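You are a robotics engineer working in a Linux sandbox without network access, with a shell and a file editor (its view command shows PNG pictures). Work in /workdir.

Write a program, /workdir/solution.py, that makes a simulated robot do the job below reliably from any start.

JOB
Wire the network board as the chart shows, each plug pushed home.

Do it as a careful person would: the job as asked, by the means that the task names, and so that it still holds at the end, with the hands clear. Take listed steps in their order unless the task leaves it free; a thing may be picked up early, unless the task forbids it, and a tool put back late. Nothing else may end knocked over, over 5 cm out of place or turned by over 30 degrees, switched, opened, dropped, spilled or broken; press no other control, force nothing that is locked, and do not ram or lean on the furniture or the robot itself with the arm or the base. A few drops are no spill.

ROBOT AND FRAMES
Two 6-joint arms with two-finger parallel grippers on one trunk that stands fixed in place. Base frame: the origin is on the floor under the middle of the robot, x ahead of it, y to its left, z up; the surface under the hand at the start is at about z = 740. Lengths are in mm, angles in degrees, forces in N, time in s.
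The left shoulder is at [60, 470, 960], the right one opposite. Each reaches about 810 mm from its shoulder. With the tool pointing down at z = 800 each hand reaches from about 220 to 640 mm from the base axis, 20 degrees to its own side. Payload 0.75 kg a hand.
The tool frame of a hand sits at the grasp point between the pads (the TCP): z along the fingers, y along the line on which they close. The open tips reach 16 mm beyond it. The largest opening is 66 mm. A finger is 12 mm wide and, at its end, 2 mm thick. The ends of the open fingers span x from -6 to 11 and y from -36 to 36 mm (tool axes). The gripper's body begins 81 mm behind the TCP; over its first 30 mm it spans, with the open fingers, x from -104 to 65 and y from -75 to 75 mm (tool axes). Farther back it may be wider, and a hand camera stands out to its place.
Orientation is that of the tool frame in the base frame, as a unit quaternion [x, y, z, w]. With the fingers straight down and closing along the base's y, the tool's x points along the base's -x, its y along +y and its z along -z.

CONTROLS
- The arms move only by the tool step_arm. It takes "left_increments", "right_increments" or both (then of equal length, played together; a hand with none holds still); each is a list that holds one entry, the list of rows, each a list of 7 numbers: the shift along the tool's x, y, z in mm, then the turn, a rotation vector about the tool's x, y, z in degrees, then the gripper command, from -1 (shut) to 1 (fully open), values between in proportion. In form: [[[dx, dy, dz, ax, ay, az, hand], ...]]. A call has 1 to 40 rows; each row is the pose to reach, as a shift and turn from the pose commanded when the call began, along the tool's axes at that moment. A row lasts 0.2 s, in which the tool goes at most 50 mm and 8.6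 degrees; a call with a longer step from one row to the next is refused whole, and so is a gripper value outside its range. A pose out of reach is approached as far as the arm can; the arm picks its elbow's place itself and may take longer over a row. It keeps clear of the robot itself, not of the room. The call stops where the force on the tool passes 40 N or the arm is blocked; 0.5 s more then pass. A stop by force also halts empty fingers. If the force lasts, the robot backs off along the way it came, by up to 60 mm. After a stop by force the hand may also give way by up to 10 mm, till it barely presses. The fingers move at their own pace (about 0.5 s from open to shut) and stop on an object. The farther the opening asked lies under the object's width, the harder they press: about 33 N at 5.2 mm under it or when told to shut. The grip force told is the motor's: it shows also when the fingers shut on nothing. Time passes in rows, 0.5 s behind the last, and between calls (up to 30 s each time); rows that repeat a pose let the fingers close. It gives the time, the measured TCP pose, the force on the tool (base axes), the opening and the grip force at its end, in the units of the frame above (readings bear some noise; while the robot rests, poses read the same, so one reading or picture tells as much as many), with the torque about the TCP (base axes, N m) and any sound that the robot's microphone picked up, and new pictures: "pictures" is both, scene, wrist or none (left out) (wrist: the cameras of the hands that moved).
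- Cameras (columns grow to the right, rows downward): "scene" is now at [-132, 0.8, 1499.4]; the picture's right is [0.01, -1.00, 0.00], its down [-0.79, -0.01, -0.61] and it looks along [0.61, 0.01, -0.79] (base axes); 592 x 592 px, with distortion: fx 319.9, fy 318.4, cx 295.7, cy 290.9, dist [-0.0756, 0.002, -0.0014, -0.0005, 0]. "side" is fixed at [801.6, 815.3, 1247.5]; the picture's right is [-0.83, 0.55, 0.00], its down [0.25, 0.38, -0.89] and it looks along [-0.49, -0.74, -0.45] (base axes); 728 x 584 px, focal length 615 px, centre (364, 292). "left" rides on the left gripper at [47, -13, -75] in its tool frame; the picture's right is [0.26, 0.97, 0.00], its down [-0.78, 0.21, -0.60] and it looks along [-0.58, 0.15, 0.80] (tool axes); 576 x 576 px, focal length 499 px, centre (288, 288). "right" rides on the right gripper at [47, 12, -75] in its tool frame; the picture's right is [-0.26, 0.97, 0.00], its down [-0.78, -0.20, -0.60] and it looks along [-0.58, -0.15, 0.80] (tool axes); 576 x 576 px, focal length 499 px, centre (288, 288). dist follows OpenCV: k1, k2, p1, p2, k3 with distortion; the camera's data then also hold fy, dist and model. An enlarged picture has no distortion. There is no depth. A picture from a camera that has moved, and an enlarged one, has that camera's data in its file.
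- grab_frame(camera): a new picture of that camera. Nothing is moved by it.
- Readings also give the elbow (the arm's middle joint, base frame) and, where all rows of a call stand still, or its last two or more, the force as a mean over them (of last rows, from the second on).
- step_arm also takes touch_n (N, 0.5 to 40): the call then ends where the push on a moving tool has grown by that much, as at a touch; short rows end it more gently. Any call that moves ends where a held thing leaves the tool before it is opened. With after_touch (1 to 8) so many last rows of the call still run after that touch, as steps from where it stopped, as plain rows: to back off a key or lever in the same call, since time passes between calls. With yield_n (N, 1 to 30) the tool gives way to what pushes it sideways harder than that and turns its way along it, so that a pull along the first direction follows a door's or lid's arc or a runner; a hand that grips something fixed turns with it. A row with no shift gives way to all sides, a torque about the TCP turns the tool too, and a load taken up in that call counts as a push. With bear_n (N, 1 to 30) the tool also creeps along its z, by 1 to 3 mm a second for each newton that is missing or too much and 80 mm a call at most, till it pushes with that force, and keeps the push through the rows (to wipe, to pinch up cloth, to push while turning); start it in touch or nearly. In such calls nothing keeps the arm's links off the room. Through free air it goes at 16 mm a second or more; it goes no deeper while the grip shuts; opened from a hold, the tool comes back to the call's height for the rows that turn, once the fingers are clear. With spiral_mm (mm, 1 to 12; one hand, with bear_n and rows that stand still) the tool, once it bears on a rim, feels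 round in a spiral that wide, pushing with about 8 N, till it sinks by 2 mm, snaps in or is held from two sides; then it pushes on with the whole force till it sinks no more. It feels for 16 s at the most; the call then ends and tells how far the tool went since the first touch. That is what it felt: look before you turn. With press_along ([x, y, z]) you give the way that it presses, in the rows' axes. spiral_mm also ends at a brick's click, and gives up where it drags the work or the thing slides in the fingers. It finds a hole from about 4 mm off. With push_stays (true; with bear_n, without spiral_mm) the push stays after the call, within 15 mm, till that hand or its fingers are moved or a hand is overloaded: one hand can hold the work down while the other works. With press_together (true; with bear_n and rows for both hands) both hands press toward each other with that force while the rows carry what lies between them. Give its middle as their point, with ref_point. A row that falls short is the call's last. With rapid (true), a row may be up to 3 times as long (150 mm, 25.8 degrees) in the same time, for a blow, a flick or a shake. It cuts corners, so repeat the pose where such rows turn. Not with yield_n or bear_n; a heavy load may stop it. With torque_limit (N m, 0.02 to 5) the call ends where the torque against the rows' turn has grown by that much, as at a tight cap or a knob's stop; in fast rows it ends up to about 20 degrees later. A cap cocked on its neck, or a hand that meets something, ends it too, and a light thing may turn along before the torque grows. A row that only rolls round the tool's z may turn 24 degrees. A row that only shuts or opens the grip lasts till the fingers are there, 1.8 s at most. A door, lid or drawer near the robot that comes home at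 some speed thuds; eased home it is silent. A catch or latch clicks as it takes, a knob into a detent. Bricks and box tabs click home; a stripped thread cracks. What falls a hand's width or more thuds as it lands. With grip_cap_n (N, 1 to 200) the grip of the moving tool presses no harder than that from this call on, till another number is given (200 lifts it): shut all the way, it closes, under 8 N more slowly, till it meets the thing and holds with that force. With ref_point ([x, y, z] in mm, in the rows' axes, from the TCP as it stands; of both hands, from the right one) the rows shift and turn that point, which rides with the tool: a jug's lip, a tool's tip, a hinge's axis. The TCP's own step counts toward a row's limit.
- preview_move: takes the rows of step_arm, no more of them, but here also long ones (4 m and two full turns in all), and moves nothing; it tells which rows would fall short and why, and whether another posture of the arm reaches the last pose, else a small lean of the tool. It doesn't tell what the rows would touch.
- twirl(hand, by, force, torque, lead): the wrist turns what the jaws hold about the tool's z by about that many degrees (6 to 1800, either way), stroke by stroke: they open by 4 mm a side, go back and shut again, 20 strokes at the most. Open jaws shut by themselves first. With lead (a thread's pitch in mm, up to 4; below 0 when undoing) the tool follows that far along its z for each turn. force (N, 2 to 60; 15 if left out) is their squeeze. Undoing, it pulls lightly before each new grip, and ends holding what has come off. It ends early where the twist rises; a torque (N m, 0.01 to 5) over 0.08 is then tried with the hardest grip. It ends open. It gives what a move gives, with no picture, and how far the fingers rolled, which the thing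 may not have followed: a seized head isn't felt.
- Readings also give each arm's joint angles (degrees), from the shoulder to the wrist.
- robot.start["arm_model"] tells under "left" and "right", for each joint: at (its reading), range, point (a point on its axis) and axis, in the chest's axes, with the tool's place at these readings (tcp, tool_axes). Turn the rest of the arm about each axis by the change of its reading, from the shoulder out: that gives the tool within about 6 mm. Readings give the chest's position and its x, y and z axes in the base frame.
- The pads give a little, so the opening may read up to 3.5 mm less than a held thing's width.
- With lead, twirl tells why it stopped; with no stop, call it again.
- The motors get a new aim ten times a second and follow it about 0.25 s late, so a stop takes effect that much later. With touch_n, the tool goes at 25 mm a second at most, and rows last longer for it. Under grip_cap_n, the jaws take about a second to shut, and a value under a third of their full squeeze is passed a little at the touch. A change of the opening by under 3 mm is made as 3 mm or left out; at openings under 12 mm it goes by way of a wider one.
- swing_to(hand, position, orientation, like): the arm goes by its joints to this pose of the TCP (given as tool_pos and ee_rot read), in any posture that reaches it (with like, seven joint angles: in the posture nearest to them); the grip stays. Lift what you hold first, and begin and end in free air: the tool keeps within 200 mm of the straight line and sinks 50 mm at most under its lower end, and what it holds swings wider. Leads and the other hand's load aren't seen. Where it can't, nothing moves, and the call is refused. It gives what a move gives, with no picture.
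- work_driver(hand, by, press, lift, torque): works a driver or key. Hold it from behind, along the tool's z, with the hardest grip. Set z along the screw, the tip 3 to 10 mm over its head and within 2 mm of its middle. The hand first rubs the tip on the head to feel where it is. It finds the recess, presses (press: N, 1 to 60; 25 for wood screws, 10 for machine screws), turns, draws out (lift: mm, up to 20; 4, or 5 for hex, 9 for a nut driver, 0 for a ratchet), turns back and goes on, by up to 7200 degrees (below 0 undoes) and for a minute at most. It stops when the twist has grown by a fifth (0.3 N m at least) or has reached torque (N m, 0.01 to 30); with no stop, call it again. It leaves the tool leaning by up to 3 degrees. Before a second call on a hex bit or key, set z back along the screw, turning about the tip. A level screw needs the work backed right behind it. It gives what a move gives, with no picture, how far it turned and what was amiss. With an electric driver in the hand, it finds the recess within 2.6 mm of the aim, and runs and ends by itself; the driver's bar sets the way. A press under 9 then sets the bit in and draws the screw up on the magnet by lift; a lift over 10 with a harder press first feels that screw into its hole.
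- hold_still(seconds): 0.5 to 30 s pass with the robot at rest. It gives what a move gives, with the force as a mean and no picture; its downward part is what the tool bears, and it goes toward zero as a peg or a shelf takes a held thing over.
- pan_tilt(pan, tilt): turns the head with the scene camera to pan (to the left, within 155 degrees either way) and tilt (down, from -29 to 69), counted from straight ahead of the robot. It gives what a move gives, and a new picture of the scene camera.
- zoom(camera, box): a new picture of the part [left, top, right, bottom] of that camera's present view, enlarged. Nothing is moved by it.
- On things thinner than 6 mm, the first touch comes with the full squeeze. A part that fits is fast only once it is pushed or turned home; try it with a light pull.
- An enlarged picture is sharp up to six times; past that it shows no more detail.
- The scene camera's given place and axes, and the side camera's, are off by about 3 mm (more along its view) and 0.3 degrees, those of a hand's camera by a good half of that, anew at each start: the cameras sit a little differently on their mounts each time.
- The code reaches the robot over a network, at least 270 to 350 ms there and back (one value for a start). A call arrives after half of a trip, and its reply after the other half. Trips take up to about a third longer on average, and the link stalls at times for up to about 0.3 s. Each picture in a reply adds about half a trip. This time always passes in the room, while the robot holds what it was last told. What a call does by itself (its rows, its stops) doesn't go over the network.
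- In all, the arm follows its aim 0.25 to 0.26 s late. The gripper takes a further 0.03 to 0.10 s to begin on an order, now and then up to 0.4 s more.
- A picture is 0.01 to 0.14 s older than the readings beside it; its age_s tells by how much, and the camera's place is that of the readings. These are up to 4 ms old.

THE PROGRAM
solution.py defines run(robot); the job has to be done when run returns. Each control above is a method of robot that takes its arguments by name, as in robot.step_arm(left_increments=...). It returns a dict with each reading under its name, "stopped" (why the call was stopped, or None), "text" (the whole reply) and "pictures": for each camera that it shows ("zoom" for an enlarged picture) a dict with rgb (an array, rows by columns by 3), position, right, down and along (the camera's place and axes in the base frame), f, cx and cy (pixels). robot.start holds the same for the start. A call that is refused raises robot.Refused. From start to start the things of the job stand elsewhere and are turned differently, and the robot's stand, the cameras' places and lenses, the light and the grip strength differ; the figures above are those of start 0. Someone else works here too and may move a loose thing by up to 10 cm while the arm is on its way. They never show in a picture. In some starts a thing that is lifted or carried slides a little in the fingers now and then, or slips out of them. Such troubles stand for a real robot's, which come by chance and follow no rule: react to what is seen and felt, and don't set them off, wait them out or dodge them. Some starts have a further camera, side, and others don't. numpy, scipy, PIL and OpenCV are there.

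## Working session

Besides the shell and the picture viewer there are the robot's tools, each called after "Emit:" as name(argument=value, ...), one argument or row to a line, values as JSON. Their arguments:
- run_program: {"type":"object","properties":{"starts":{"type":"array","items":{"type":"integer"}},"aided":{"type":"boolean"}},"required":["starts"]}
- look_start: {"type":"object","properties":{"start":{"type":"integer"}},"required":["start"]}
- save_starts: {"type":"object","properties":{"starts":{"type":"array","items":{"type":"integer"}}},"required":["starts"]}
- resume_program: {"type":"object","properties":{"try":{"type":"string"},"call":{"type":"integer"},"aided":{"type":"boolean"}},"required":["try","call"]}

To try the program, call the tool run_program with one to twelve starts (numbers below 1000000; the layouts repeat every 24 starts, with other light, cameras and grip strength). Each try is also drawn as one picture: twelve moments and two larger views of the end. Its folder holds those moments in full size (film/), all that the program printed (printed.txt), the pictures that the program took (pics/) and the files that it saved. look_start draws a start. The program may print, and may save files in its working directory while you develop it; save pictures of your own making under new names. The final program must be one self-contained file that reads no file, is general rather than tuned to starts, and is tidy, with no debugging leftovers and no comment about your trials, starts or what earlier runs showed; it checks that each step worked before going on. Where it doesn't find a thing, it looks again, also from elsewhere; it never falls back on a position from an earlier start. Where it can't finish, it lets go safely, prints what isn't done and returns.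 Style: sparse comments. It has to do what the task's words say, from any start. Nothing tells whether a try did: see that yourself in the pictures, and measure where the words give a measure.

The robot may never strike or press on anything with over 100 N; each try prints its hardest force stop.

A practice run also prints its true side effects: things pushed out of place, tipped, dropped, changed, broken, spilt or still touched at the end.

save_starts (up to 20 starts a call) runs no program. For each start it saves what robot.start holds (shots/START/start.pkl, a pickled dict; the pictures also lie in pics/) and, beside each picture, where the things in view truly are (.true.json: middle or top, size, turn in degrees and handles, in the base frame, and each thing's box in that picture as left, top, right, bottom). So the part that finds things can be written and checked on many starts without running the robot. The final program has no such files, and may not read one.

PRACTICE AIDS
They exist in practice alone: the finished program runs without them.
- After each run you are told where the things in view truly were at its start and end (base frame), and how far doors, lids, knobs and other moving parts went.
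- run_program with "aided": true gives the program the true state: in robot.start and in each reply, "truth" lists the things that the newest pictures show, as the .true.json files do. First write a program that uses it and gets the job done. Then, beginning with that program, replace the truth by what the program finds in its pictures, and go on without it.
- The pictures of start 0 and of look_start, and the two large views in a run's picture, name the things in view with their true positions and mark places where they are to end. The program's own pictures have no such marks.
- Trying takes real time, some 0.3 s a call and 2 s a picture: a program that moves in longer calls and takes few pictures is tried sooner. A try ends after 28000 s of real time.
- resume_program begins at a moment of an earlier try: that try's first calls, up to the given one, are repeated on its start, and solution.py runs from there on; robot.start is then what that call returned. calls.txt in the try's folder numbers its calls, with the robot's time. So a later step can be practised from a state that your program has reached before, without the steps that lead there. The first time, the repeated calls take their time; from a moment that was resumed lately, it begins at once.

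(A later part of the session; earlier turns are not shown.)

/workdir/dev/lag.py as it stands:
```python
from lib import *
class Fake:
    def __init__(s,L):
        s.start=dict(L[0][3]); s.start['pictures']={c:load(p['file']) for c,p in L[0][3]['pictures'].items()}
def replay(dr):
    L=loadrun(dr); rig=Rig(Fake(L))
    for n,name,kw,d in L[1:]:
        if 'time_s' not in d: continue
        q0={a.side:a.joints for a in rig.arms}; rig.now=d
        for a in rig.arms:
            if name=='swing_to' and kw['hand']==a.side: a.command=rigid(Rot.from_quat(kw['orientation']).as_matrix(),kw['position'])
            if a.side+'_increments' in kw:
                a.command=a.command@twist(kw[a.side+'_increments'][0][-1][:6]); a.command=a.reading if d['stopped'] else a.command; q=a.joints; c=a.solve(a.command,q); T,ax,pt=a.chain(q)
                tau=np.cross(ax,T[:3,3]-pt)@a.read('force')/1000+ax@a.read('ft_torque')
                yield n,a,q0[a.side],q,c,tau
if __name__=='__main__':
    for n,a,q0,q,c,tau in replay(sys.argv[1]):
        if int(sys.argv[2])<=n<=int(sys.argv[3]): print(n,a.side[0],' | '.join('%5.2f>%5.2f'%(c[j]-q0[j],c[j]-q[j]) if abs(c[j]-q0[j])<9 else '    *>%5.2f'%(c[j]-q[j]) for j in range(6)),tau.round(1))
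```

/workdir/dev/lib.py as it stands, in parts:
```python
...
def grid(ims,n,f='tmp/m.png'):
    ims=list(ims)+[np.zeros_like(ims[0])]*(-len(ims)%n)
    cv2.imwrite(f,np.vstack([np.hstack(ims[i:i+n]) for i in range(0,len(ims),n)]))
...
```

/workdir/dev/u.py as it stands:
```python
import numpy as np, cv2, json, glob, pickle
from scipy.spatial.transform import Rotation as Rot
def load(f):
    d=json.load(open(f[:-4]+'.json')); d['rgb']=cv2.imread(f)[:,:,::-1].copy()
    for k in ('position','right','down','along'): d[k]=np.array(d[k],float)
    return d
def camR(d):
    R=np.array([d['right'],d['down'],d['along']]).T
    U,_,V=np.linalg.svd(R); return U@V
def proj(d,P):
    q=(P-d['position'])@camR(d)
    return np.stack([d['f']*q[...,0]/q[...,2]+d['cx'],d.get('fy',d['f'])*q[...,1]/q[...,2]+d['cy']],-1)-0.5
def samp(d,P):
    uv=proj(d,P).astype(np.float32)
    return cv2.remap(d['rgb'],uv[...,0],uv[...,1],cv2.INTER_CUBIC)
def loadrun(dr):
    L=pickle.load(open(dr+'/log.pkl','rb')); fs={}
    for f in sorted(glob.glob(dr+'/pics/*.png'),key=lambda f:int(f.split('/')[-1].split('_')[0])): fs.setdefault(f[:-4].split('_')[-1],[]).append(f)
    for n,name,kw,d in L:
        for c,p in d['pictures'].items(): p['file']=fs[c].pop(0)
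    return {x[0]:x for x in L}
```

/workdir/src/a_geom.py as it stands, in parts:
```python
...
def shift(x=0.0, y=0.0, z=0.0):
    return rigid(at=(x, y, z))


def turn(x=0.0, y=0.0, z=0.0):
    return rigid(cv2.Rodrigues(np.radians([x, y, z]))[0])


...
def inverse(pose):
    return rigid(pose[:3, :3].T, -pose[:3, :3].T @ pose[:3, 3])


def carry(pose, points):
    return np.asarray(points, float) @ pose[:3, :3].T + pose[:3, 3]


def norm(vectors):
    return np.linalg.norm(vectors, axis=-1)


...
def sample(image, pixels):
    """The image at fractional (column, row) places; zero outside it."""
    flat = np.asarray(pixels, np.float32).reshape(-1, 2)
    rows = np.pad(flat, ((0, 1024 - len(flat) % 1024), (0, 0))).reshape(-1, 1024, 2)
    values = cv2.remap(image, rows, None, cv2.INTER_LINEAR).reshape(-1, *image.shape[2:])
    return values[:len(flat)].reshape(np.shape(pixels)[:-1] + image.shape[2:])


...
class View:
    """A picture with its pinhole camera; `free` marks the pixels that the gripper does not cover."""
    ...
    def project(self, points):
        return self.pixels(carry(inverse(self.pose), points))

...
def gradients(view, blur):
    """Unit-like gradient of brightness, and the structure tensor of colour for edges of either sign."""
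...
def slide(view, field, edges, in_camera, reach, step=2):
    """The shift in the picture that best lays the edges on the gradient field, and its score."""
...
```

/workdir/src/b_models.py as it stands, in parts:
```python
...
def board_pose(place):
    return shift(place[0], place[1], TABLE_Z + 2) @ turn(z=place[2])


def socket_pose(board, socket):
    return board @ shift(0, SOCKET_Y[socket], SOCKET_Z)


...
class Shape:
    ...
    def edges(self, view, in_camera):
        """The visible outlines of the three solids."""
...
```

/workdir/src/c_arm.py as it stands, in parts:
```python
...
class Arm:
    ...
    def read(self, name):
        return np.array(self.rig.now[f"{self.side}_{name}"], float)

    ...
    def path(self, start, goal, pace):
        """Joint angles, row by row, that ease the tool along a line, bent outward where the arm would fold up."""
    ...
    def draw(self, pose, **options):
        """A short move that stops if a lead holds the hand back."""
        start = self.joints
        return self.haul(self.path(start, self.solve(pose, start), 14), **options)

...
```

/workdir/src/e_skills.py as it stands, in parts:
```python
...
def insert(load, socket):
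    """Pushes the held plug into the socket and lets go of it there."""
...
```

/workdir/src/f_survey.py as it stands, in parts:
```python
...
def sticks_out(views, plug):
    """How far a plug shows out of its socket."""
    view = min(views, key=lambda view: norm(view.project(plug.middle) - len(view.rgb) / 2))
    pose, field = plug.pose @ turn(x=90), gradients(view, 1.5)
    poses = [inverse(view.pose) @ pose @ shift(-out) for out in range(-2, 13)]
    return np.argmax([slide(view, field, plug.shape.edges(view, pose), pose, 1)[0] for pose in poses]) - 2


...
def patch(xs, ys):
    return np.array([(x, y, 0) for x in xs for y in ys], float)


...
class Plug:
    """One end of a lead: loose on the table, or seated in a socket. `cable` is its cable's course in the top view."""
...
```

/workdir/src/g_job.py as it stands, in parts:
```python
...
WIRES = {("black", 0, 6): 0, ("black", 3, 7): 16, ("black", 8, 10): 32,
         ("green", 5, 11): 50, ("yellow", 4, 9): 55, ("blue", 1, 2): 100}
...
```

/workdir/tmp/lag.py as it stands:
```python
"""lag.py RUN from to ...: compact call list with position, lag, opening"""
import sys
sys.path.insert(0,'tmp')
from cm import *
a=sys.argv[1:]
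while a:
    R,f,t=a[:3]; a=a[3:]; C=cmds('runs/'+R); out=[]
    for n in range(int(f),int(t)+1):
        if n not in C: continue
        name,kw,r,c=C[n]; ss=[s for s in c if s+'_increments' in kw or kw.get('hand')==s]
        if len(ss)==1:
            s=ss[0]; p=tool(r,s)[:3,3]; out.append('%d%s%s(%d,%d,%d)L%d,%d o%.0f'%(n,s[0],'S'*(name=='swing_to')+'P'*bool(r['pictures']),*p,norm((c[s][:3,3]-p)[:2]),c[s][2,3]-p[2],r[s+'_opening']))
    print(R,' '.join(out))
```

```bash
cd /workdir && cat src/a_geom.py src/b_models.py; cat dev/rs.py | head -60
```

```text
"""Wires the network board: finds the leads, then plugs each end in under the hand cameras' guidance."""
from collections import Counter, namedtuple
from contextlib import suppress
from functools import partial
from itertools import product

import cv2
import numpy as np
from scipy import ndimage
from scipy.optimize import least_squares
from scipy.spatial import cKDTree
from scipy.spatial.transform import Rotation

TABLE_Z = 740.0


# ---------------------------------------------------------------- geometry

def rigid(axes=np.eye(3), at=(0, 0, 0)):
    pose = np.eye(4)
    pose[:3, :3], pose[:3, 3] = axes, at
    return pose


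def shift(x=0.0, y=0.0, z=0.0):
    return rigid(at=(x, y, z))


def turn(x=0.0, y=0.0, z=0.0):
    return rigid(cv2.Rodrigues(np.radians([x, y, z]))[0])


def twist(six):
    """The pose given by a shift (mm) and a rotation vector (degrees)."""
    return shift(*six[:3]) @ turn(*six[3:])


def untwist(pose):
    return np.r_[pose[:3, 3], Rotation.from_matrix(pose[:3, :3]).as_rotvec(degrees=True)]


def inverse(pose):
    return rigid(pose[:3, :3].T, -pose[:3, :3].T @ pose[:3, 3])


def carry(pose, points):
    return np.asarray(points, float) @ pose[:3, :3].T + pose[:3, 3]


def norm(vectors):
    return np.linalg.norm(vectors, axis=-1)


def unit(vectors):
    return vectors / (norm(vectors)[..., None] + 1e-12)


def wrap(angle):
    return (angle + 180) % 360 - 180


def heading(direction):
    return np.degrees(np.arctan2(direction[1], direction[0]))


def sample(image, pixels):
    """The image at fractional (column, row) places; zero outside it."""
    flat = np.asarray(pixels, np.float32).reshape(-1, 2)
    rows = np.pad(flat, ((0, 1024 - len(flat) % 1024), (0, 0))).reshape(-1, 1024, 2)
    values = cv2.remap(image, rows, None, cv2.INTER_LINEAR).reshape(-1, *image.shape[2:])
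    return values[:len(flat)].reshape(np.shape(pixels)[:-1] + image.shape[2:])


# ---------------------------------------------------------------- fitting edge models to pictures

class View:
    """A picture with its pinhole camera; `free` marks the pixels that the gripper does not cover."""

    def __init__(self, picture):
        self.rgb = cv2.GaussianBlur(np.asarray(picture["rgb"], np.float32), (0, 0), 0.7)
        self.focal = np.array([picture["f"], picture.get("fy", picture["f"])])
        self.centre = np.array([picture["cx"], picture["cy"]]) - 0.5
        u, _, v = np.linalg.svd(np.array([picture[k] for k in ("right", "down", "along")], float).T)
        self.pose = rigid(u @ v, picture["position"])
        self.free = np.zeros(self.rgb.shape[:2], np.float32)
        self.free[2:-2, 2:-2] = 1

    def pixels(self, points):
        """Where points in the camera's own frame show."""
        depth = points[..., 2:]
        return np.where(depth > 10, points[..., :2] / np.maximum(depth, 10) * self.focal + self.centre, -1e4)

    def project(self, points):
        return self.pixels(carry(inverse(self.pose), points))

    def shows(self, pixels):
        return sample(self.free, pixels) > 0.99

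    def hide(self, outline):
        cv2.fillPoly(self.free, [np.int32(outline)], 0)
        cv2.polylines(self.free, [np.int32(outline)], True, 0, 6)


class Edges:
    """Points on edges with their tangents. Seen along the tangent, the picture is brighter on the left
    where sign is 1 and darker where it is -1; 0 stands for either. Weight 0 is for coarse search only."""

    def __init__(self, rows):
        self.rows = np.asarray(rows, float).reshape(-1, 9)
        self.points, self.tangents = self.rows[:, :3], self.rows[:, 3:6]
        self.sign, self.weight, self.part = self.rows[:, 6:].T

    def only(self, keep):
        return Edges(self.rows[keep])

    def seen(self, view, in_camera):
        at = view.pixels(carry(in_camera, self.points))
        way = unit(view.pixels(carry(in_camera, self.points + 0.1 * self.tangents)) - at)
        return at, np.stack([way[:, 1], -way[:, 0]], -1)


def edge_line(start, end, step, sign, weight, part=-1):
    start, end = np.array(start, float), np.array(end, float)
    count = max(2, int(norm(end - start) / step))
    return [[*(start + (end - start) * t), *unit(end - start), sign, weight, part]
            for t in np.linspace(0, 1, count + 2)[1:-1]]


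def find_edges(view, edges, in_camera, reach):
    """For each model point, the best step in the picture within reach across the edge."""
    at, normal = edges.seen(view, in_camera)
    steps = np.arange(-reach - 1.5, reach + 1.51, 0.5)
    line = at[:, None] + normal[:, None] * steps[:, None]
    colour = sample(view.rgb, line)
    change = colour[:, 4:] - colour[:, :-4]
    rise = np.where(edges.sign[:, None] == 0, norm(change) / 1.73, change.mean(2) * edges.sign[:, None])
    free = view.shows(line)
    before, here, after = rise[:, :-2], rise[:, 1:-1], rise[:, 2:]
    peaks = (here >= before) & (here >= after) & free[:, :-6] & free[:, 6:] & (here > 4)
    merit = np.where(peaks, np.sqrt(np.abs(here)) * np.exp(-0.5 * (steps[3:-3] / reach) ** 2), 0)
    pick = np.arange(len(at)), merit.argmax(1)
    fine = 0.25 * (before[pick] - after[pick]) / np.minimum(before[pick] - 2 * here[pick] + after[pick], -1e-6)
    offset = steps[3:-3][pick[1]] + np.clip(fine, -0.5, 0.5)
    return at + normal * offset[:, None], normal, merit[pick] > 0, view.shows(at)


class Fit:
    """Robust fit of parameters x, so that the model at place(x) lies on the edges of one or more views.
    model(view, in_camera) gives the edges; spread is the prior's width round zero."""

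    def __init__(self, views, model, place, spread, start=None, reaches=(6, 4, 3, 2, 2), noise=1.0):
        spread = np.asarray(spread, float)
        x = np.zeros(len(spread)) if start is None else np.array(start, float)
        for reach in reaches:
            matches, parts, hits = [], [], []
            for view in views:
                to_camera = inverse(view.pose)
                edges = model(view, to_camera @ place(x))
                edges = edges.only(edges.weight > 0)
                at, normal, found, shown = find_edges(view, edges, to_camera @ place(x), reach)
                found &= shown
                matches.append((view, to_camera, edges.only(found), at[found], normal[found]))
                parts.append(edges.part[shown])
                hits.append(found[shown])

            def misses(x):
                pose = place(x)
                return np.concatenate([((view.pixels(carry(to_camera @ pose, edges.points)) - at) * normal).sum(1)
                                       for view, to_camera, edges, at, normal in matches])

            trust = np.concatenate([m[2].weight for m in matches]) / noise
            for _ in range(3):
                miss = misses(x)
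                slope = np.stack([(misses(x + 0.01 * e) - miss) / 0.01 for e in np.eye(len(x))], 1)
                weight = trust ** 2 / (1 + (miss / (0.3 * reach)) ** 2) ** 2
                self.certainty = slope.T @ (slope * weight[:, None])
                x -= np.linalg.solve(self.certainty + np.diag(spread ** -2),
                                     slope.T @ (weight * miss) + x / spread ** 2)
        self.x, self.pose = x, place(x)
        self.part, self.hit = np.concatenate(parts), np.concatenate(hits)
        self.hit[self.hit.copy()] = np.abs(misses(x)) < 0.5 * reaches[-1]

    def support(self, *parts):
        """The share of these parts' visible edge points that the picture bears out."""
        chosen = np.isin(self.part, parts) if parts else np.ones(len(self.hit), bool)
        return self.hit[chosen].sum() / max(chosen.sum(), 1)

    def merit(self):
        return (self.support() - 0.25) * len(self.hit)


def gradients(view, blur):
    """Unit-like gradient of brightness, and the structure tensor of colour for edges of either sign."""
    colour = np.log(cv2.GaussianBlur(view.rgb, (0, 0), blur) + 15)
    gx, gy = (cv2.Sobel(colour, -1, *order) / 8 for order in ((1, 0), (0, 1)))
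    free = cv2.erode(view.free, np.ones((5, 5)))
    power = (gx ** 2 + gy ** 2).mean(2) + (0.025 / blur) ** 2
    signed = [g.mean(2) / np.sqrt(power) for g in (gx, gy)]
    unsigned = [(gx * gx - gy * gy).mean(2) / power, 2 * (gx * gy).mean(2) / power]
    return np.stack(signed + unsigned) * free


def slide(view, field, edges, in_camera, reach, step=2):
    """The shift in the picture that best lays the edges on the gradient field, and its score."""
    at, normal = edges.seen(view, in_camera)
    field, reach = field[:, ::step, ::step], int(reach / step)
    at = np.rint(at / step).astype(int)
    near = ((at >= -reach) & (at < np.array(field.shape[:0:-1]) + reach)).all(1)
    padded = np.pad(field, ((0, 0), (2 * reach, 2 * reach), (2 * reach, 2 * reach)))
    score = np.zeros((2 * reach + 1, 2 * reach + 1), np.float32)
    for (col, row), (a, b), sign in zip(at[near] + reach, normal[near].tolist(), edges.sign[near].tolist()):
        patch = padded[:, row:row + 2 * reach + 1, col:col + 2 * reach + 1]
        if sign:
            score += sign * a * patch[0] + sign * b * patch[1]
        else:
            score += 0.7 * (a * a - b * b) * patch[2] + 1.4 * a * b * patch[3]
    row, col = np.unravel_index(score.argmax(), score.shape)
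    return float(score.max()), (np.array([col, row]) - reach) * step


# ---------------------------------------------------------------- the board
# Board frame: origin on the table below the socket faces, x into the sockets, y to the left, z up.

SOCKET_Z = 32.2
SOCKET_Y = (293, 250, 177, 136, 95, 53, -18, -60, -102, -172, -216, -289)
NETWORK_SOCKETS = (1, 2, 4, 5, 9, 11)
DARK_SOCKETS = (2, 3, 4, 5, 9, 10)
BOXES = (  # left, right, height, depth, and the vents' front, back, left, right
    (320, 220, 60.0, 114.2, 51.9, 103.7, 306, 234),
    (204, 24, 58.0, 123.6, 47.9, 113.4, 179, 49),
    (10, -130, 56.0, 98.9, 50.6, 88.4, -10, -110),
    (-144, -244, 79.6, 119.1, 45.7, 109.1, -158, -230),
    (-257, -321, 52.0, 71.2, 51.0, 60.6, -267, -313))


def board_edges():
    rows = []
    for socket, y in enumerate(SOCKET_Y):
        frame_sign = -1 if socket in DARK_SOCKETS else 1
        if socket in NETWORK_SOCKETS:
            for a, b, z, sign in ((6.5, 4.5, SOCKET_Z, 1), (9.55, 8.6, SOCKET_Z + 0.26, frame_sign)):
                corners = [(0, y + a, z + b), (0, y - a, z + b), (0, y - a, z - b), (0, y + a, z - b)]
                for k in range(4):
                    rows += edge_line(corners[k - 1], corners[k], 2.2 * b / 4.5, sign, 1, socket)
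        else:
            for radius, sign in ((3.2, 1), (6.55, frame_sign)):
                rows += [[0, y + radius * np.cos(t), SOCKET_Z + radius * np.sin(t), 0, -np.sin(t), np.cos(t),
                          sign, 1, socket] for t in np.arange(16) * np.pi / 8]
    rows += edge_line((-1, 335, 2.2), (-1, -335, 2.2), 7.5, 1, 0.5)
    for y in (335, -335):
        rows += edge_line((60, y, 13.6), (0, y, 13.6), 7.5, 0, 0.3)
    for left, right, height, depth, front, back, vent_left, vent_right in BOXES:
        rows += edge_line((depth, left, height - 0.6), (depth, right, height - 0.6), 8, 0, 0.5)
        rows += edge_line((front, vent_left, height), (front, vent_right, height), 12, -1, 0.3)
        rows += edge_line((back, vent_left, height), (back, vent_right, height), 12, 1, 0.3)
        rows += edge_line((0.7, left, height - 0.7), (0.7, right, height - 0.7), 8, 0, 0)
        for y in (left, right):
            rows += edge_line((0, y, 14), (0, y, height), 7.5, 0, 0)
            rows += edge_line((0, y, height), (depth, y, height), 13, 0, 0)
    return Edges(rows)


BOARD = board_edges()


def board_pose(place):
    return shift(place[0], place[1], TABLE_Z + 2) @ turn(z=place[2])


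def socket_pose(board, socket):
    return board @ shift(0, SOCKET_Y[socket], SOCKET_Z)


def search(view, field, edges, in_camera, rolls, depths, reach):
    """Coarse search over the camera's roll, distance and aim; gives the model's best pose in the camera."""
    tries = [turn(z=roll) @ shift(z=depth) @ in_camera for roll in rolls for depth in depths]
    found = [slide(view, field, edges, pose, reach) for pose in tries]
    best = int(np.argmax([score for score, _ in found]))
    across, down = np.degrees(found[best][1] / view.focal)
    return turn(-down, across) @ tries[best]


# ---------------------------------------------------------------- the fingers

FINGER = np.array([(12.85, 13.24, -9.0), (8.47, 0.14, 16.11), (-1.65, -0.13, 15.42), (-14.16, 3.38, -19.0)])


def finger_outlines(opening):
    return [(side, (FINGER + (0, opening / 2, 0)) * (1, side, 1)) for side in (1, -1)]


def finger_edges(opening):
    return Edges([row for side, line in finger_outlines(opening) for start, end in zip(line, line[1:])
                  for row in edge_line(start, end, 1.5, -side, 1)])


def hide_fingers(view, tool, opening):
    for _, line in finger_outlines(opening):
        outer, back, front, inner = view.project(carry(tool, line))
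        view.hide([back + 3000 * unit(outer - back), back, front, front + 3000 * unit(inner - front)])


# ---------------------------------------------------------------- the plugs
# Plug frame: origin in the middle of the shoulder where the nose leaves the body, x along the nose, z up.

def ring(x, radius):
    return [(x, radius * np.cos(t), radius * np.sin(t)) for t in np.arange(40) * np.pi / 20]


def oblong(x, half_y, half_z):
    return [(x, a * half_y, b * half_z) for a in (1, -1) for b in (1, -1)]


def rounded_box(length, half_y, half_z, radius):
    octant = unit(np.array([(a, b, 4.0 - a - b) for a in range(5) for b in range(5 - a)]))
    corner = np.array([length / 2, half_y, half_z]) + radius * (octant - 1)
    return np.concatenate([corner * (a, b, c) for a in (1, -1) for b in (1, -1) for c in (1, -1)]) - (length / 2, 0, 0)


NOSE, BODY, BOOT = range(3)


class Shape:
    """A plug as three convex solids, one behind the other."""

    def __init__(self, nose, body, boot):
        self.solids = [np.array(solid, float) for solid in (nose, body, boot)]
        self.nose = self.solids[NOSE][:, 0].max()
        self.body, self.tail = -self.solids[BODY][:, 0].min(), -self.solids[BOOT][:, 0].min()
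        self.width, self.height = 2 * self.solids[BODY][:, 1:].max(0)

    def hulls(self, view, in_camera):
        for solid in self.solids:
            pixels = np.float32(view.pixels(carry(in_camera, solid)))
            order = cv2.convexHull(pixels, returnPoints=False)[:, 0]
            yield solid[order], pixels[order]

    def edges(self, view, in_camera):
        """The visible outlines of the three solids."""
        hulls = list(self.hulls(view, in_camera))
        from_behind = inverse(in_camera)[0, 3] < 0
        hidden_by = ((BODY,), (BOOT,), (BODY,)) if from_behind else ((), (NOSE, BOOT), (BODY,))
        rows = []
        for part, (corners, pixels) in enumerate(hulls):
            sides = np.roll(corners, -1, 0) - corners
            ends = np.r_[0, np.cumsum(norm(np.roll(pixels, -1, 0) - pixels))]
            places = np.interp(np.arange(2, min(ends[-1], 1500), 4.0), ends, np.arange(len(ends)))
            side = places.astype(int)
            points = corners[side] + sides[side] * (places - side)[:, None]
            for point, tangent, pixel in zip(points, unit(sides[side]), view.pixels(carry(in_camera, points)).tolist()):
                if all(cv2.pointPolygonTest(hulls[other][1], pixel, True) < -2 for other in hidden_by[part]):
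                    rows.append([*point, *tangent, 0, 1, part])
        return Edges(rows)


NETWORK = Shape(oblong(0, 4, 6.1) + oblong(10, 4, 6.1) + oblong(12, 3.2, 5.2), rounded_box(24, 6.5, 7.5, 1.6),
                ring(-24, 4.3) + ring(-36, 2.8))
POWER = Shape(ring(0, 2.75) + ring(7.7, 2.75) + ring(9.5, 1.65), ring(0, 5.45) + ring(-23.4, 5.45),
              ring(-23.4, 4.45) + ring(-35.8, 2.4))
"""rs.py RUN [from to]: replays the surveys of a run (head views only) -> tmp/m.png"""
from lib import *
import time
src=open('dev/rec.py').read(); exec(src[src.index('def paint'):src.index('def debug_survey')])
def charts(run,a=0,b=9999):
    dr='runs/'+run; L=loadrun(dr)
    for n,tag,d in pickle.load(open(dr+'/notes.pkl','rb')):
        if tag!='job' or not a<=n<=b: continue
        k=max(i for i in L if i<=n and L[i][1]=='pan_tilt')+1; V=[]
        while k in L and L[k][1]=='zoom': V.append(View(load(L[k][3]['pictures']['zoom']['file']))); k+=1
        B=board_pose(d['state'][12:])
        for v in V:
            v.pose=shift(*d['state'][12:14]-d['place'][:2])@v.pose
            for pose,blocks in ((shift(5),PLATE),(B,BOARD_BLOCKS),(B@shift(25),BASKET)): hide_blocks(v,pose,blocks)
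        yield n,Chart(V),B,d
if __name__=='__main__':
    ims=[];leads=[];old=set()
    for n,C,B,d in charts(sys.argv[1],*map(int,sys.argv[2:4])):
        t=time.time(); S=d['snapped']; ends={s:Plug('black',socket_pose(B,s),socket=s) for s in S}
        W=[w[1:] for w in WIRES if w[0]=='black']; fin=[[ends[s] for s in w] for w in W if set(w)<=S]; beg=[ends[s] for w in W for s in w if s in S and not set(w)<=S]
        if len(fin)==3: break
        loose=find_plugs(C,'black',[])
        for s in beg:
            if s.socket not in old:
                gone=[l for l in leads if not all(any(p.matches(q) for q in loose) for p in l)]
                if gone: gone[0].append(s)
        old=S; leads=find_leads(C,'black',3-len(fin),fin,beg,leads,[])
        print(n,'%.1fs'%(time.time()-t),' | '.join('c%.0f '%l[0].cost+' '.join('%d,%d,%d(%.2f)'%(*p.middle[:2],p.yaw,p.likeness) if p.socket is None else '#%d'%p.socket for p in l) for l in leads),[round(float(p.likeness),2) for p in loose])
        im=paint(C,leads,.6)[:240,150:]; im=im.copy(); cv2.putText(im,str(n),(4,16),0,.55,(0,0,255),2); ims.append(im)
    grid(ims,min(3,len(ims)))
```

```bash
cd /workdir && cat dev/lib.py | head -60; cat tmp/u2.py; cat tmp/c5.py; cat tmp/ed.py
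```

```text
import sys,glob; sys.path[:0]=['/workdir/dev']
from u import *
for _f in sorted(glob.glob('/workdir/src/*.py')): exec(compile(open(_f).read(),_f,'exec'))
np.set_printoptions(suppress=True,linewidth=200,precision=2)
def tool(d,h): return rigid(Rot.from_quat(d[h+'_ee_rot']).as_matrix(),d[h+'_tool_pos'])
def draw(v,items,box=None,k=2,im=None):
    im=np.ascontiguousarray((v.rgb if im is None else im).clip(0,255).astype(np.uint8)[:,:,::-1]); x0,y0,x1,y1=box or (0,0,im.shape[1],im.shape[0])
    im=cv2.warpAffine(im,np.array([[k,0,(.5-x0)*k-.5],[0,k,(.5-y0)*k-.5]]),(int((x1-x0)*k),int((y1-y0)*k)),flags=cv2.INTER_CUBIC)
    for P,c in items:
        for q in v.project(P): cv2.circle(im,tuple(np.rint(((q+.5-[x0,y0])*k-.5).clip(-1e4,1e4)).astype(int).tolist()),1 if k>=1 else 0,c,-1)
    return im
def grid(ims,n,f='tmp/m.png'):
    ims=list(ims)+[np.zeros_like(ims[0])]*(-len(ims)%n)
    cv2.imwrite(f,np.vstack([np.hstack(ims[i:i+n]) for i in range(0,len(ims),n)]))
def onplane(v,px,z):
    d=v.pose[:3,:3]@np.r_[(np.array(px,float)-v.centre)/v.focal,1]; return v.pose[:3,3]+d*(z-v.pose[2,3])/d[2]
log=note=debug_survey=lambda *a,**k:None
def ypr(P): return np.r_[P[:3, 3], Rotation.from_matrix(P[:3, :3]).as_euler('ZYX', degrees=True)].round(1)
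import sys; sys.path.insert(0,'dev')
from rs import *
import importlib.util as iu; sp=iu.spec_from_file_location('lg','dev/lag.py'); m=iu.module_from_spec(sp); sp.loader.exec_module(m); Fake=m.Fake
for s,n in list(zip([97,99,100,102,103,104,106,107,108,114,117,118],[315,321,314,327,311,312,329,312,410,333,406,350]))[int(sys.argv[1])::2]:
    for n,C,B,d in charts('024_start%d'%s,n,n):
        J=Job(Fake(list(loadrun('runs/024_start%d'%s).values()))); J.rig.state=d['state']; J.chart=C; J.snapped=d['snapped']; J.seated={k:Plug('black',socket_pose(B,k),socket=k) for k in d['snapped']}
        J.leads=[l for c in ('green','yellow','blue') for l in find_leads(C,c,1,[],[],[],[])]
        S=sorted((st for w in J.open_wires() for st in J.steps(w)),key=lambda s:s.cost)
        print(s,'b%d'%B[0,3],''.join(l[0].colour[0] for l in J.leads if C.meets(l[0],'black')),flush=True)
if sys.argv[1]=='0':
  print(J.rig.left.limits.tolist())
  for arm in []:
    for x in (345,430):
        M=shift(x,40*arm.outward,880)@turn(z=-110*arm.outward); N=shift(18)@aim(180,90)@shift(-3); f=lambda p:None if p is None else p.round().astype(int).tolist()
        print(arm.side,x,[f(arm.posture(M@hold(NETWORK,p))) for p in (10,30,45)],[f(arm.other.posture(T)) for T in (M@shift(90,0,30)@N,M@N,M@turn(x=90)@N,M@turn(x=-90)@N)])
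import sys,time; sys.path.insert(0,'dev')
from sv import *
import importlib.util as iu; sp=iu.spec_from_file_location('lg','dev/lag.py'); m=iu.module_from_spec(sp); sp.loader.exec_module(m); Fake=m.Fake
for k in range(int(sys.argv[1]),24,2):
    t=time.time(); C,b=chart(k); n,d,_=sets()[k]; J=Job(Fake(list(loadrun(d).values()))); J.rig.state[12:]=b; J.chart=C
    J.leads=[l for c in C.layers for l in find_leads(C,c,3 if c=='black' else 1,[],[],[],[])]
    best=[min(J.steps(w),key=lambda s:s.cost) for w in list(WIRES)[:1]+list(WIRES)[3:]]; o=[]
    for s in best:
        h=''
        if s.plug is not None and s.plug.shape is NETWORK and s.name[1]!='drag':
            A=s.action.args; arm=[a for a in A if isinstance(a,Arm)][0]; pitch,lean=(A[4:6] if s.name[1][:2]=='pl' else A[2:4])
            T=level(s.plug.pose,NETWORK)@hold(NETWORK,pitch,lean); x,y,_=T[:3,3]
            tops=[rigid(T[:3,:3],(a,min(y+140,500),TABLE_Z+hh)) for hh in (300,250,200) for a in (np.clip(x,340,420),420,470)]
            ok=[t for t in tops if can_reach(arm,t)]; h=' h%d,%d'%(ok[0][0,3],ok[0][2,3]-TABLE_Z) if ok else ' NOHOIST'
        o.append('%d%s%.0f(%s)%s'%(s.name[0],s.name[1][:4],s.cost-WIRES[s.wire],s.plug and '%d,%d'%tuple(s.plug.middle[:2]),h))
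    print(k,' '.join(o),'far %d'%max(p.middle[0] for l in J.leads for p in l if p.colour=='black'),flush=True)
import glob
def rep(a,b,files=None):
    hits=[p for p in (files or sorted(glob.glob('/workdir/src/*.py'))) if a in open(p).read()]
    assert len(hits)==1,(hits,a)
    s=open(hits[0]).read(); assert s.count(a)==1,(s.count(a),a); open(hits[0],'w').write(s.replace(a,b))
def between(a,z,b,files=None):
    """replace from the start of a up to the start of z"""
    hits=[p for p in (files or sorted(glob.glob('/workdir/src/*.py'))) if a in open(p).read()]
    assert len(hits)==1,(hits,a)
    s=open(hits[0]).read(); assert s.count(a)==1,a; i=s.index(a); j=s.index(z,i+1) if z else len(s); open(hits[0],'w').write(s[:i]+b+s[j:])
```

```bash
cd /workdir && cat > tmp/s1.py <<'E'
import sys; sys.path.insert(0,'dev')
from lib import *
def sv(run,a,b):
    dr='runs/'+run; L=loadrun(dr)
    for n,tag,d in pickle.load(open(dr+'/notes.pkl','rb')):
        if tag!='job' or not a<=n<=b: continue
        k=max(i for i in L if i<=n and L[i][1]=='pan_tilt')+1; V=[]
        while k in L and L[k][1]=='zoom': V.append(View(load(L[k][3]['pictures']['zoom']['file']))); k+=1
        B=board_pose(d['state'][12:])
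        for v in V: v.pose=shift(*d['state'][12:14]-d['place'][:2])@v.pose
        yield n,V,B,d
def so(views, plug):
    view = min(views, key=lambda view: norm(view.project(plug.middle) - len(view.rgb) / 2))
    pose, field = plug.pose @ turn(x=90), gradients(view, 1.5)
    poses = [inverse(view.pose) @ pose @ shift(-out) for out in range(-2, 13)]
    return np.argmax([slide(view, field, plug.shape.edges(view, pose), pose, 1, 1)[0] for pose in poses]) - 2
col={s:c for c,*ss in WIRES for s in ss}
for run,a,b in (('025_start123',700,999),('025_start127',600,999)):
    for n,V,B,d in sv(run,a,b):
        E=[Plug(col[s],socket_pose(B,s),socket=s) for s in sorted(d['snapped'])]
        print(n,{p.socket:(int(sticks_out(V,p)),int(so(V,p))) for p in E})
E
python tmp/s1.py; grep -n "pop" runs/025_start123/log.txt | head
```

```text
707 {0: (-2, -2), 3: (0, -2), 4: (-1, -2), 5: (-1, -1), 6: (-2, 0), 7: (0, -2), 8: (0, -1), 9: (-1, -1), 10: (3, 3), 11: (-1, -2)}
790 {0: (-2, -2), 2: (-2, 0), 3: (-1, -2), 4: (-2, -2), 5: (-1, -2), 6: (-2, 0), 7: (0, -2), 8: (0, -1), 9: (-1, -1), 10: (0, 3), 11: (-1, 1)}
800 {0: (-2, 0), 2: (-2, -1), 3: (-2, -2), 4: (-2, -2), 5: (-2, -2), 6: (-2, 0), 7: (-1, -2), 8: (0, -1), 9: (-1, -2), 10: (0, 3), 11: (-1, 1)}
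810 {0: (-2, -2), 2: (-2, -2), 3: (1, -2), 4: (-2, -2), 5: (-2, -2), 6: (0, -2), 7: (-1, -2), 8: (0, -1), 9: (-2, -1), 10: (0, 3), 11: (-1, 1)}
821 {0: (-2, -2), 2: (-2, -2), 3: (-2, -2), 4: (0, -2), 5: (-2, -2), 6: (0, 0), 7: (-1, -2), 8: (0, -1), 9: (-2, -1), 10: (0, 0), 11: (-1, 1)}
831 {0: (-2, 0), 2: (-2, -2), 3: (4, -2), 4: (0, -2), 5: (-2, -2), 6: (0, -2), 7: (-1, -2), 8: (0, -1), 9: (-2, -1), 10: (0, 3), 11: (-1, 1)}
844 {0: (-2, -2), 2: (1, 1), 3: (5, -1), 4: (-1, -2), 5: (0, -1), 6: (-2, 0), 7: (1, -2), 8: (0, -1), 9: (-1, 0), 10: (1, 5), 11: (-1, 1)}
866 {0: (-2, -2), 2: (-1, -1), 3: (5, 4), 4: (-2, -1), 5: (-2, -2), 6: (1, -1), 7: (0, 0), 8: (-1, -1), 9: (0, 0), 10: (4, 0), 11: (-1, -1)}
888 {0: (12, -2), 2: (-2, -1), 3: (5, 3), 4: (-2, -1), 5: (-2, -2), 6: (1, -1), 7: (-1, 0), 8: (0, -1), 9: (0, 0), 10: (0, 0), 11: (-1, -1)}
927 {0: (12, -2), 1: (-2, -1), 2: (-1, -1), 3: (5, 3), 4: (-2, -1), 5: (-2, -1), 6: (1, -1), 7: (-1, 0), 8: (-2, -1), 9: (-1, 0), 10: (0, 5), 11: (-1, 0)}
674 {0: (-2, 1), 3: (9, 8), 4: (3, 3), 5: (5, 4), 6: (4, 5), 7: (5, 5), 8: (2, 4), 10: (5, -2), 11: (12, 10)}
704 {0: (5, 6), 3: (10, 11), 4: (7, 4), 5: (7, 1), 6: (1, 4), 7: (2, 3), 8: (3, 0), 10: (0, -2), 11: (-2, -2)}
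725 {0: (5, 6), 3: (9, 12), 4: (7, 4), 5: (7, 7), 6: (1, 4), 7: (2, 3), 8: (3, 4), 10: (0, -2), 11: (-2, -2)}
793 {0: (5, 6), 3: (10, 11), 4: (7, 4), 5: (7, 5), 6: (1, 4), 7: (2, 3), 8: (-1, 0), 9: (0, -1), 10: (0, -2), 11: (-2, -2)}
861 {0: (-1, 1), 2: (3, 4), 3: (11, 12), 4: (5, 5), 5: (4, 5), 6: (3, 4), 7: (2, 5), 8: (1, 2), 9: (3, 3), 10: (-1, -1), 11: (3, 3)}
929 {0: (-1, 0), 1: (4, 4), 2: (4, 4), 3: (11, 10), 4: (5, 6), 5: (4, 2), 6: (3, 4), 7: (2, 5), 8: (1, 0), 9: (2, 3), 10: (0, -1), 11: (3, 3)}
518:[856 2204s]   >> heard: pop
```

```bash
cd /workdir && cat > tmp/s2.py <<'E'
exec(open('tmp/s1.py').read().split('col={')[0])
col={s:c for c,*ss in WIRES for s in ss}
ims=[]
for run,ns in (('025_start123',(844,866,888)),('025_start127',(704,861,929))):
    for n0 in ns:
      for n,V,B,d in sv(run,n0,n0):
        P=socket_pose(B,1)[:3,3]+(-20,-30,0)
        v=min(V,key=lambda v:norm(v.project(P)-len(v.rgb)/2)); c=v.project(P)
        ims.append(draw(v,[([socket_pose(B,s)[:3,3] for s in range(12)],(0,0,255))],(c[0]-170,c[1]-80,c[0]+170,c[1]+80),2))
grid(ims,2)
E
python tmp/s2.py; sed -n 505,530p runs/025_start123/log.txt | cut -c1-200
```

```text
[831 2137s] ===== 1 drag 1.0 0 [429. 362.  50.] ['left']
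[831 2137s] rest at [320.  330.  747.   48.6   0.    0. ]
[833 2154s]   >> stopped in row 10 (left hand): the force on the tool changed by as much as was asked; the commanded pose now lies on the row's line, as far along as the tool got
[835 2158s] snag [ 0.43 -7.34  9.44] [  7.9  -1.2 -10.3] [396.22 324.03 794.66]
[836 2159s] SETBACK the lead has caught on something
[844 2171s] board seen [483.12  41.11   5.95] 0.58 [485.54  41.64   6.01]
[844 2171s] survey [0, 2, 3, 4, 5, 6, 7, 8, 9, 10, 11] [] blu c1 #2 420,352,50
[844 2171s] ===== 1 drag -14.0 1 [428. 361.  50.] ['left']
[844 2171s] rest at [320.  330.  747.   54.9   0.    0. ]
[846 2188s]   >> stopped in row 10 (left hand): the force on the tool changed by as much as was asked; the commanded pose now lies on the row's line, as far along as the tool got
[849 2193s] cable 2.7
[851 2196s] snag [3.05 3.02 9.48] [  7.6  -7.9 -15.5] [336.96 306.04 818.56]
[852 2198s] SETBACK the lead has caught on something
[856 2204s]   >> heard: pop
[866 2218s] board seen [470.96  35.69   8.21] 0.61 [485.54  41.64   6.01]
[866 2218s] survey [0, 2, 3, 4, 5, 6, 7, 8, 9, 10, 11] [] blu c8 #2 408,356,50
[866 2218s] ===== 1 drag -14.0 2 [416. 365.  50.] ['left']
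[866 2218s] draw to [316.6 133.7 750.   78.8   0.    0. ] 105 392
[868 2235s]   >> stopped in row 9 (left hand): the force on the tool changed by as much as was asked; the commanded pose now lies on the row's line, as far along as the tool got
[871 2240s] cable 3.0
[888 2266s] board seen [470.94  35.73   8.21] 0.61 [472.71  35.58   8.43]
[888 2266s] survey [0, 2, 3, 4, 5, 6, 7, 8, 9, 10, 11] [] blu c6 #2 320,239,105
[888 2266s] ===== 1 plug in left -7.14 2 [317. 251. 105.] [1, 2, 'left', 30, 0]
[889 2283s]   locate [0.67, 0.42, 0.4, 0.92, 0.46, 0.47] [1.0, 1.0, 0.58] 98 [ 5.2 -4.4 -2.3  0.2 -1.6 89.5]
[890 2286s]   locate [0.53, 0.56, 0.58, 0.46, 0.46, 0.46, 0.56, 0.49, 0.46, 0.87, 0.87, 0.87, 0.43, 0.53, 0.43, 0.51, 0.61, 0.4] [0.87, 0.95, 0.63] 225 [ 0.5  0.1  0.   0.1 -1.9 90.9]
[890 2286s]   locate [0.52] [0.19, 0.97, 0.09] 254 [ 0.2 -0.4 -0.  -0.6  0.  -0.2]
```

View /workdir/tmp/m.png

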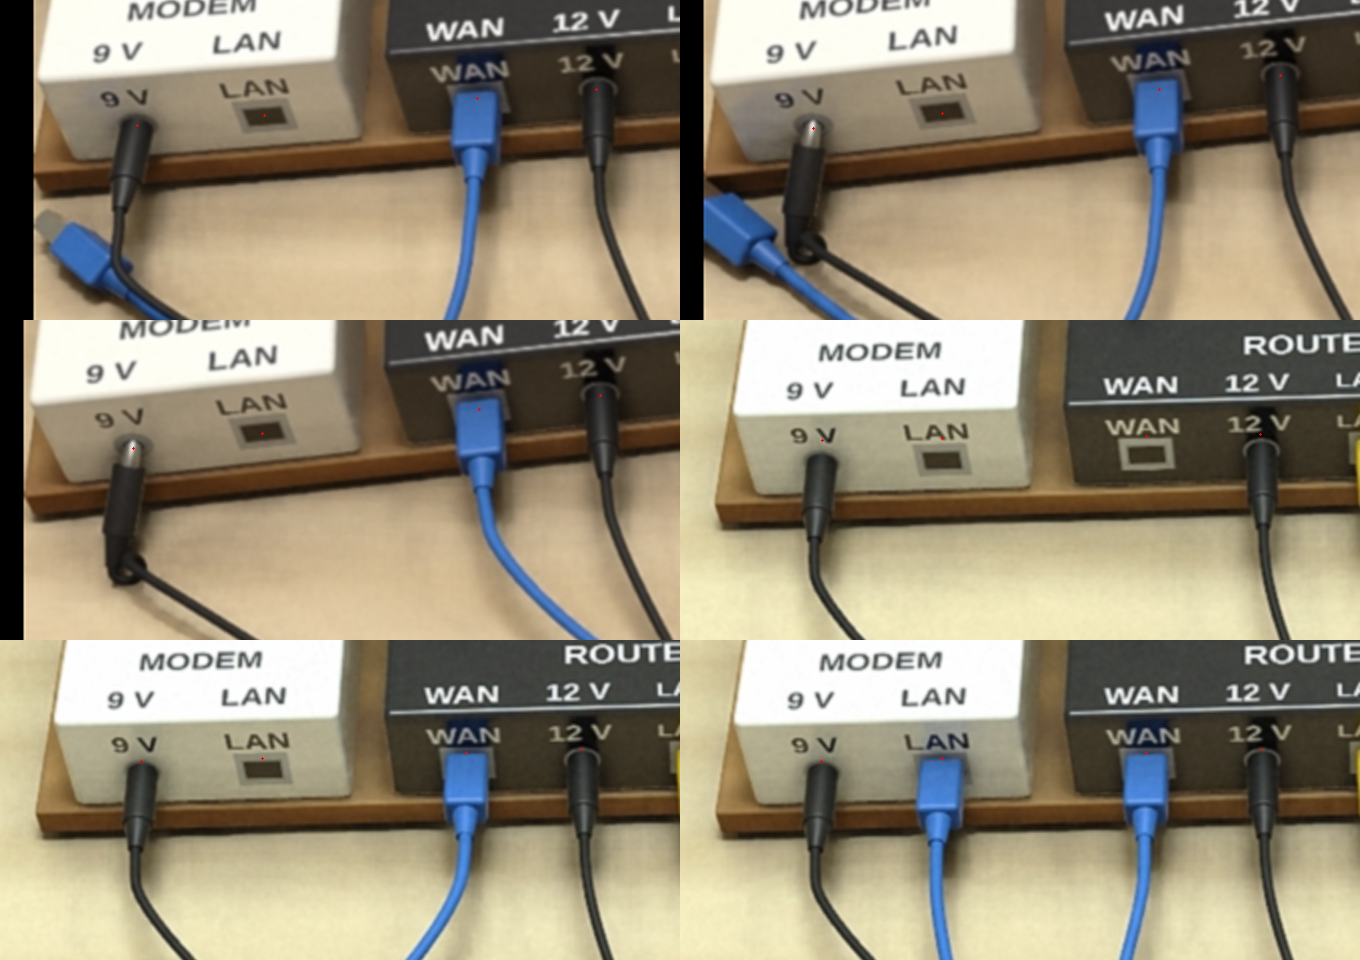

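```bash
cd /workdir && cat > tmp/s3.py <<'E'
exec(open('tmp/s1.py').read().split('col={')[0].replace("for v in V: v.pose=shift(*d['state'][12:14]-d['place'][:2])@v.pose","B=board_pose(d['place'])"))
col={s:c for c,*ss in WIRES for s in ss}
def so(views, pose):
    view = min(views, key=lambda view: norm(view.project(pose[:3, 3]) - len(view.rgb) / 2))
    mouth, body = (sample(view.rgb, view.project(carry(pose, patch((x - 1, x, x + 1), (-1, 0, 1))))).mean(0) for x in (X0, -14))
    return norm(mouth - body)
X0=float(sys.argv[1])
for s in (122,123,126,127,128,129,131,139,140,141,142,143):
    R=[]
    for n,V,B,d in sv('025_start%d'%s,0,9999):
        R+=[(round(so(V,socket_pose(B,k))),n,k) for k in d['snapped']]
    print(s,len(R),np.median([r[0] for r in R]),sorted(R)[::-1][:5])
E
python tmp/s3.py 0 > tmp/o0.txt & python tmp/s3.py -1.5 > tmp/o1.txt; wait; cat tmp/o0.txt tmp/o1.txt
```

```text
122 164 18.0 [(32, 652, 5), (32, 521, 5), (31, 717, 11), (31, 533, 5), (30, 625, 5)]
123 202 23.0 [(213, 927, 0), (210, 866, 0), (208, 888, 0), (45, 844, 4), (43, 888, 4)]
126 175 23.0 [(68, 891, 11), (66, 809, 11), (65, 822, 11), (50, 891, 10), (49, 809, 10)]
127 121 24.0 [(212, 725, 4), (211, 793, 4), (209, 929, 4), (208, 861, 4), (207, 704, 4)]
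128 105 17.0 [(43, 616, 4), (42, 687, 4), (41, 766, 4), (41, 645, 4), (40, 840, 4)]
129 155 21.0 [(39, 643, 4), (38, 826, 4), (37, 710, 4), (35, 845, 4), (35, 726, 4)]
131 115 18.0 [(29, 517, 5), (24, 560, 5), (24, 547, 5), (21, 586, 5), (21, 560, 6)]
139 107 17.0 [(41, 617, 4), (39, 836, 4), (39, 765, 4), (39, 686, 4), (39, 424, 4)]
140 164 15.0 [(39, 667, 4), (36, 624, 4), (34, 636, 4), (34, 479, 4), (34, 436, 4)]
141 123 17.0 [(40, 639, 4), (39, 613, 4), (38, 758, 4), (37, 829, 4), (37, 683, 4)]
142 111 16.0 [(41, 908, 4), (41, 689, 4), (40, 837, 4), (39, 758, 4), (34, 908, 1)]
143 107 17.0 [(87, 717, 10), (87, 636, 10), (81, 760, 10), (64, 636, 9), (62, 717, 9)]
122 164 14.0 [(28, 533, 5), (28, 521, 5), (27, 652, 5), (26, 443, 5), (25, 580, 5)]
123 202 20.0 [(213, 866, 0), (211, 927, 0), (209, 888, 0), (36, 831, 4), (34, 888, 4)]
126 175 19.0 [(94, 891, 11), (90, 822, 11), (90, 809, 11), (35, 891, 4), (30, 809, 5)]
127 121 22.0 [(177, 793, 4), (177, 725, 4), (174, 929, 4), (173, 861, 4), (171, 704, 4)]
128 105 14.0 [(35, 616, 4), (34, 687, 4), (33, 766, 4), (32, 840, 4), (32, 645, 4)]
129 155 18.0 [(31, 710, 4), (30, 826, 4), (30, 726, 4), (30, 643, 4), (29, 803, 4)]
131 115 15.0 [(26, 517, 5), (21, 560, 5), (19, 547, 5), (19, 504, 5), (18, 586, 5)]
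139 107 14.0 [(34, 765, 4), (34, 617, 4), (33, 836, 4), (33, 686, 4), (33, 592, 4)]
140 164 12.0 [(34, 667, 4), (29, 624, 4), (28, 436, 4), (28, 406, 4), (27, 636, 4)]
141 123 14.0 [(31, 639, 4), (30, 613, 4), (29, 758, 4), (27, 829, 4), (27, 758, 9)]
142 111 13.0 [(35, 689, 4), (34, 908, 4), (33, 837, 4), (32, 758, 4), (31, 908, 1)]
143 107 14.0 [(45, 717, 10), (43, 636, 10), (39, 760, 10), (38, 636, 9), (34, 717, 9)]
```

```bash
cd /workdir && cat > tmp/s2.py <<'E'
exec(open('tmp/s1.py').read().split('col={')[0].replace("for v in V: v.pose=shift(*d['state'][12:14]-d['place'][:2])@v.pose","B=board_pose(d['place'])"))
ims=[]
for run,ns,k in (('025_start127',(674,704,929),4),('025_start126',(891,),11)):
    for n0 in ns:
      for n,V,B,d in sv(run,n0,n0):
        P=socket_pose(B,k)[:3,3]+(-10,0,0)
        v=min(V,key=lambda v:norm(v.project(P)-len(v.rgb)/2)); c=v.project(P)
        ims.append(draw(v,[([socket_pose(B,s)[:3,3] for s in range(12)],(0,0,255))],(c[0]-110,c[1]-50,c[0]+110,c[1]+50),3))
grid(ims,2)
E
python tmp/s2.py; grep -n "heard\|=====\|SETBACK" runs/025_start127/log.txt | sed -n '14,50p'| cut -c1-160; ls runs/025_start127
```

```text
210:[310 830s] ===== 5 tow 50.0 0 [295. 312.  75.] ['left', 30, 0, 'right', 0]
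220:[340 900s] ===== 5 plug in right -8.0 0 [309.  68.  15.] [5, 11, 'right', 30, 0]
257:[390 1042s]   >> heard: snap
261:[405 1068s] ===== 11 plug in right -8.0 0 [265. 101. 100.] [11, 5, 'right', 30, 0]
298:[462 1210s]   >> heard: snap
302:[477 1237s] ===== 4 plug in left 58.88 0 [367. 257. 110.] [4, 9, 'left', 30, 0]
339:[540 1395s]   >> heard: snap
343:[555 1423s] ===== 9 tow -7.5 0 [244. 261. 145.] ['left', 30, -8, 'right', 0]
353:[580 1496s] ===== 9 plug in right -8.0 0 [318.  22.   5.] [9, 4, 'right', 30, 0]
410:[674 1752s] ===== 9 pull -0.46 0 [ 441. -144.  105.] ['right', 20, 0, 'right']
418:[690 1794s] SETBACK the lead has caught on something
421:[704 1814s] ===== 9 drag -14.0 0 [ 451. -155.   95.] ['right']
427:[725 1858s] ===== 9 plug in right -7.98 1 [ 367. -195.   65.] [9, 4, 'right', 30, 0]
468:[778 1999s]   >> heard: snap
472:[793 2026s] ===== 2 plug in left 85.0 0 [452. 365.  55.] [2, 1, 'left', 30, 0]
509:[846 2166s]   >> heard: snap
513:[861 2193s] ===== 1 plug in left -8.0 0 [411. 385.  60.] [1, 2, 'left', 30, 0]
550:[914 2334s]   >> heard: snap
calls.txt
film
film.png
log.pkl
log.txt
notes.pkl
pics
printed.txt
solution.py
sv0017.jpg
sv0063.jpg
sv0099.jpg
sv0140.jpg
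sv0179.jpg
sv0222.jpg
sv0264.jpg
sv0310.jpg
sv0340.jpg
sv0405.jpg
sv0477.jpg
sv0555.jpg
sv0580.jpg
sv0674.jpg
sv0704.jpg
sv0725.jpg
sv0793.jpg
sv0861.jpg
sv0929.jpgTraceback (most recent call last):
  File "/workdir/tmp/s2.py", line 9, in <module>
    grid(ims,2)
    ~~~~^^^^^^^
  File "/workdir/dev/lib.py", line 14, in grid
    cv2.imwrite(f,np.vstack([np.hstack(ims[i:i+n]) for i in range(0,len(ims),n)]))
                  ~~~~~~~~~^^^^^^^^^^^^^^^^^^^^^^^^^^^^^^^^^^^^^^^^^^^^^^^^^^^^^^
    return _nx.concatenate(arrs, 0, dtype=dtype, casting=casting)
           ~~~~~~~~~~~~~~~^^^^^^^^^^^^^^^^^^^^^^^^^^^^^^^^^^^^^^^
ValueError: all the input array dimensions except for the concatenation axis must match exactly, but along dimension 1, the array at index 0 has size 1320 and the array at index 1 has size 1319
```

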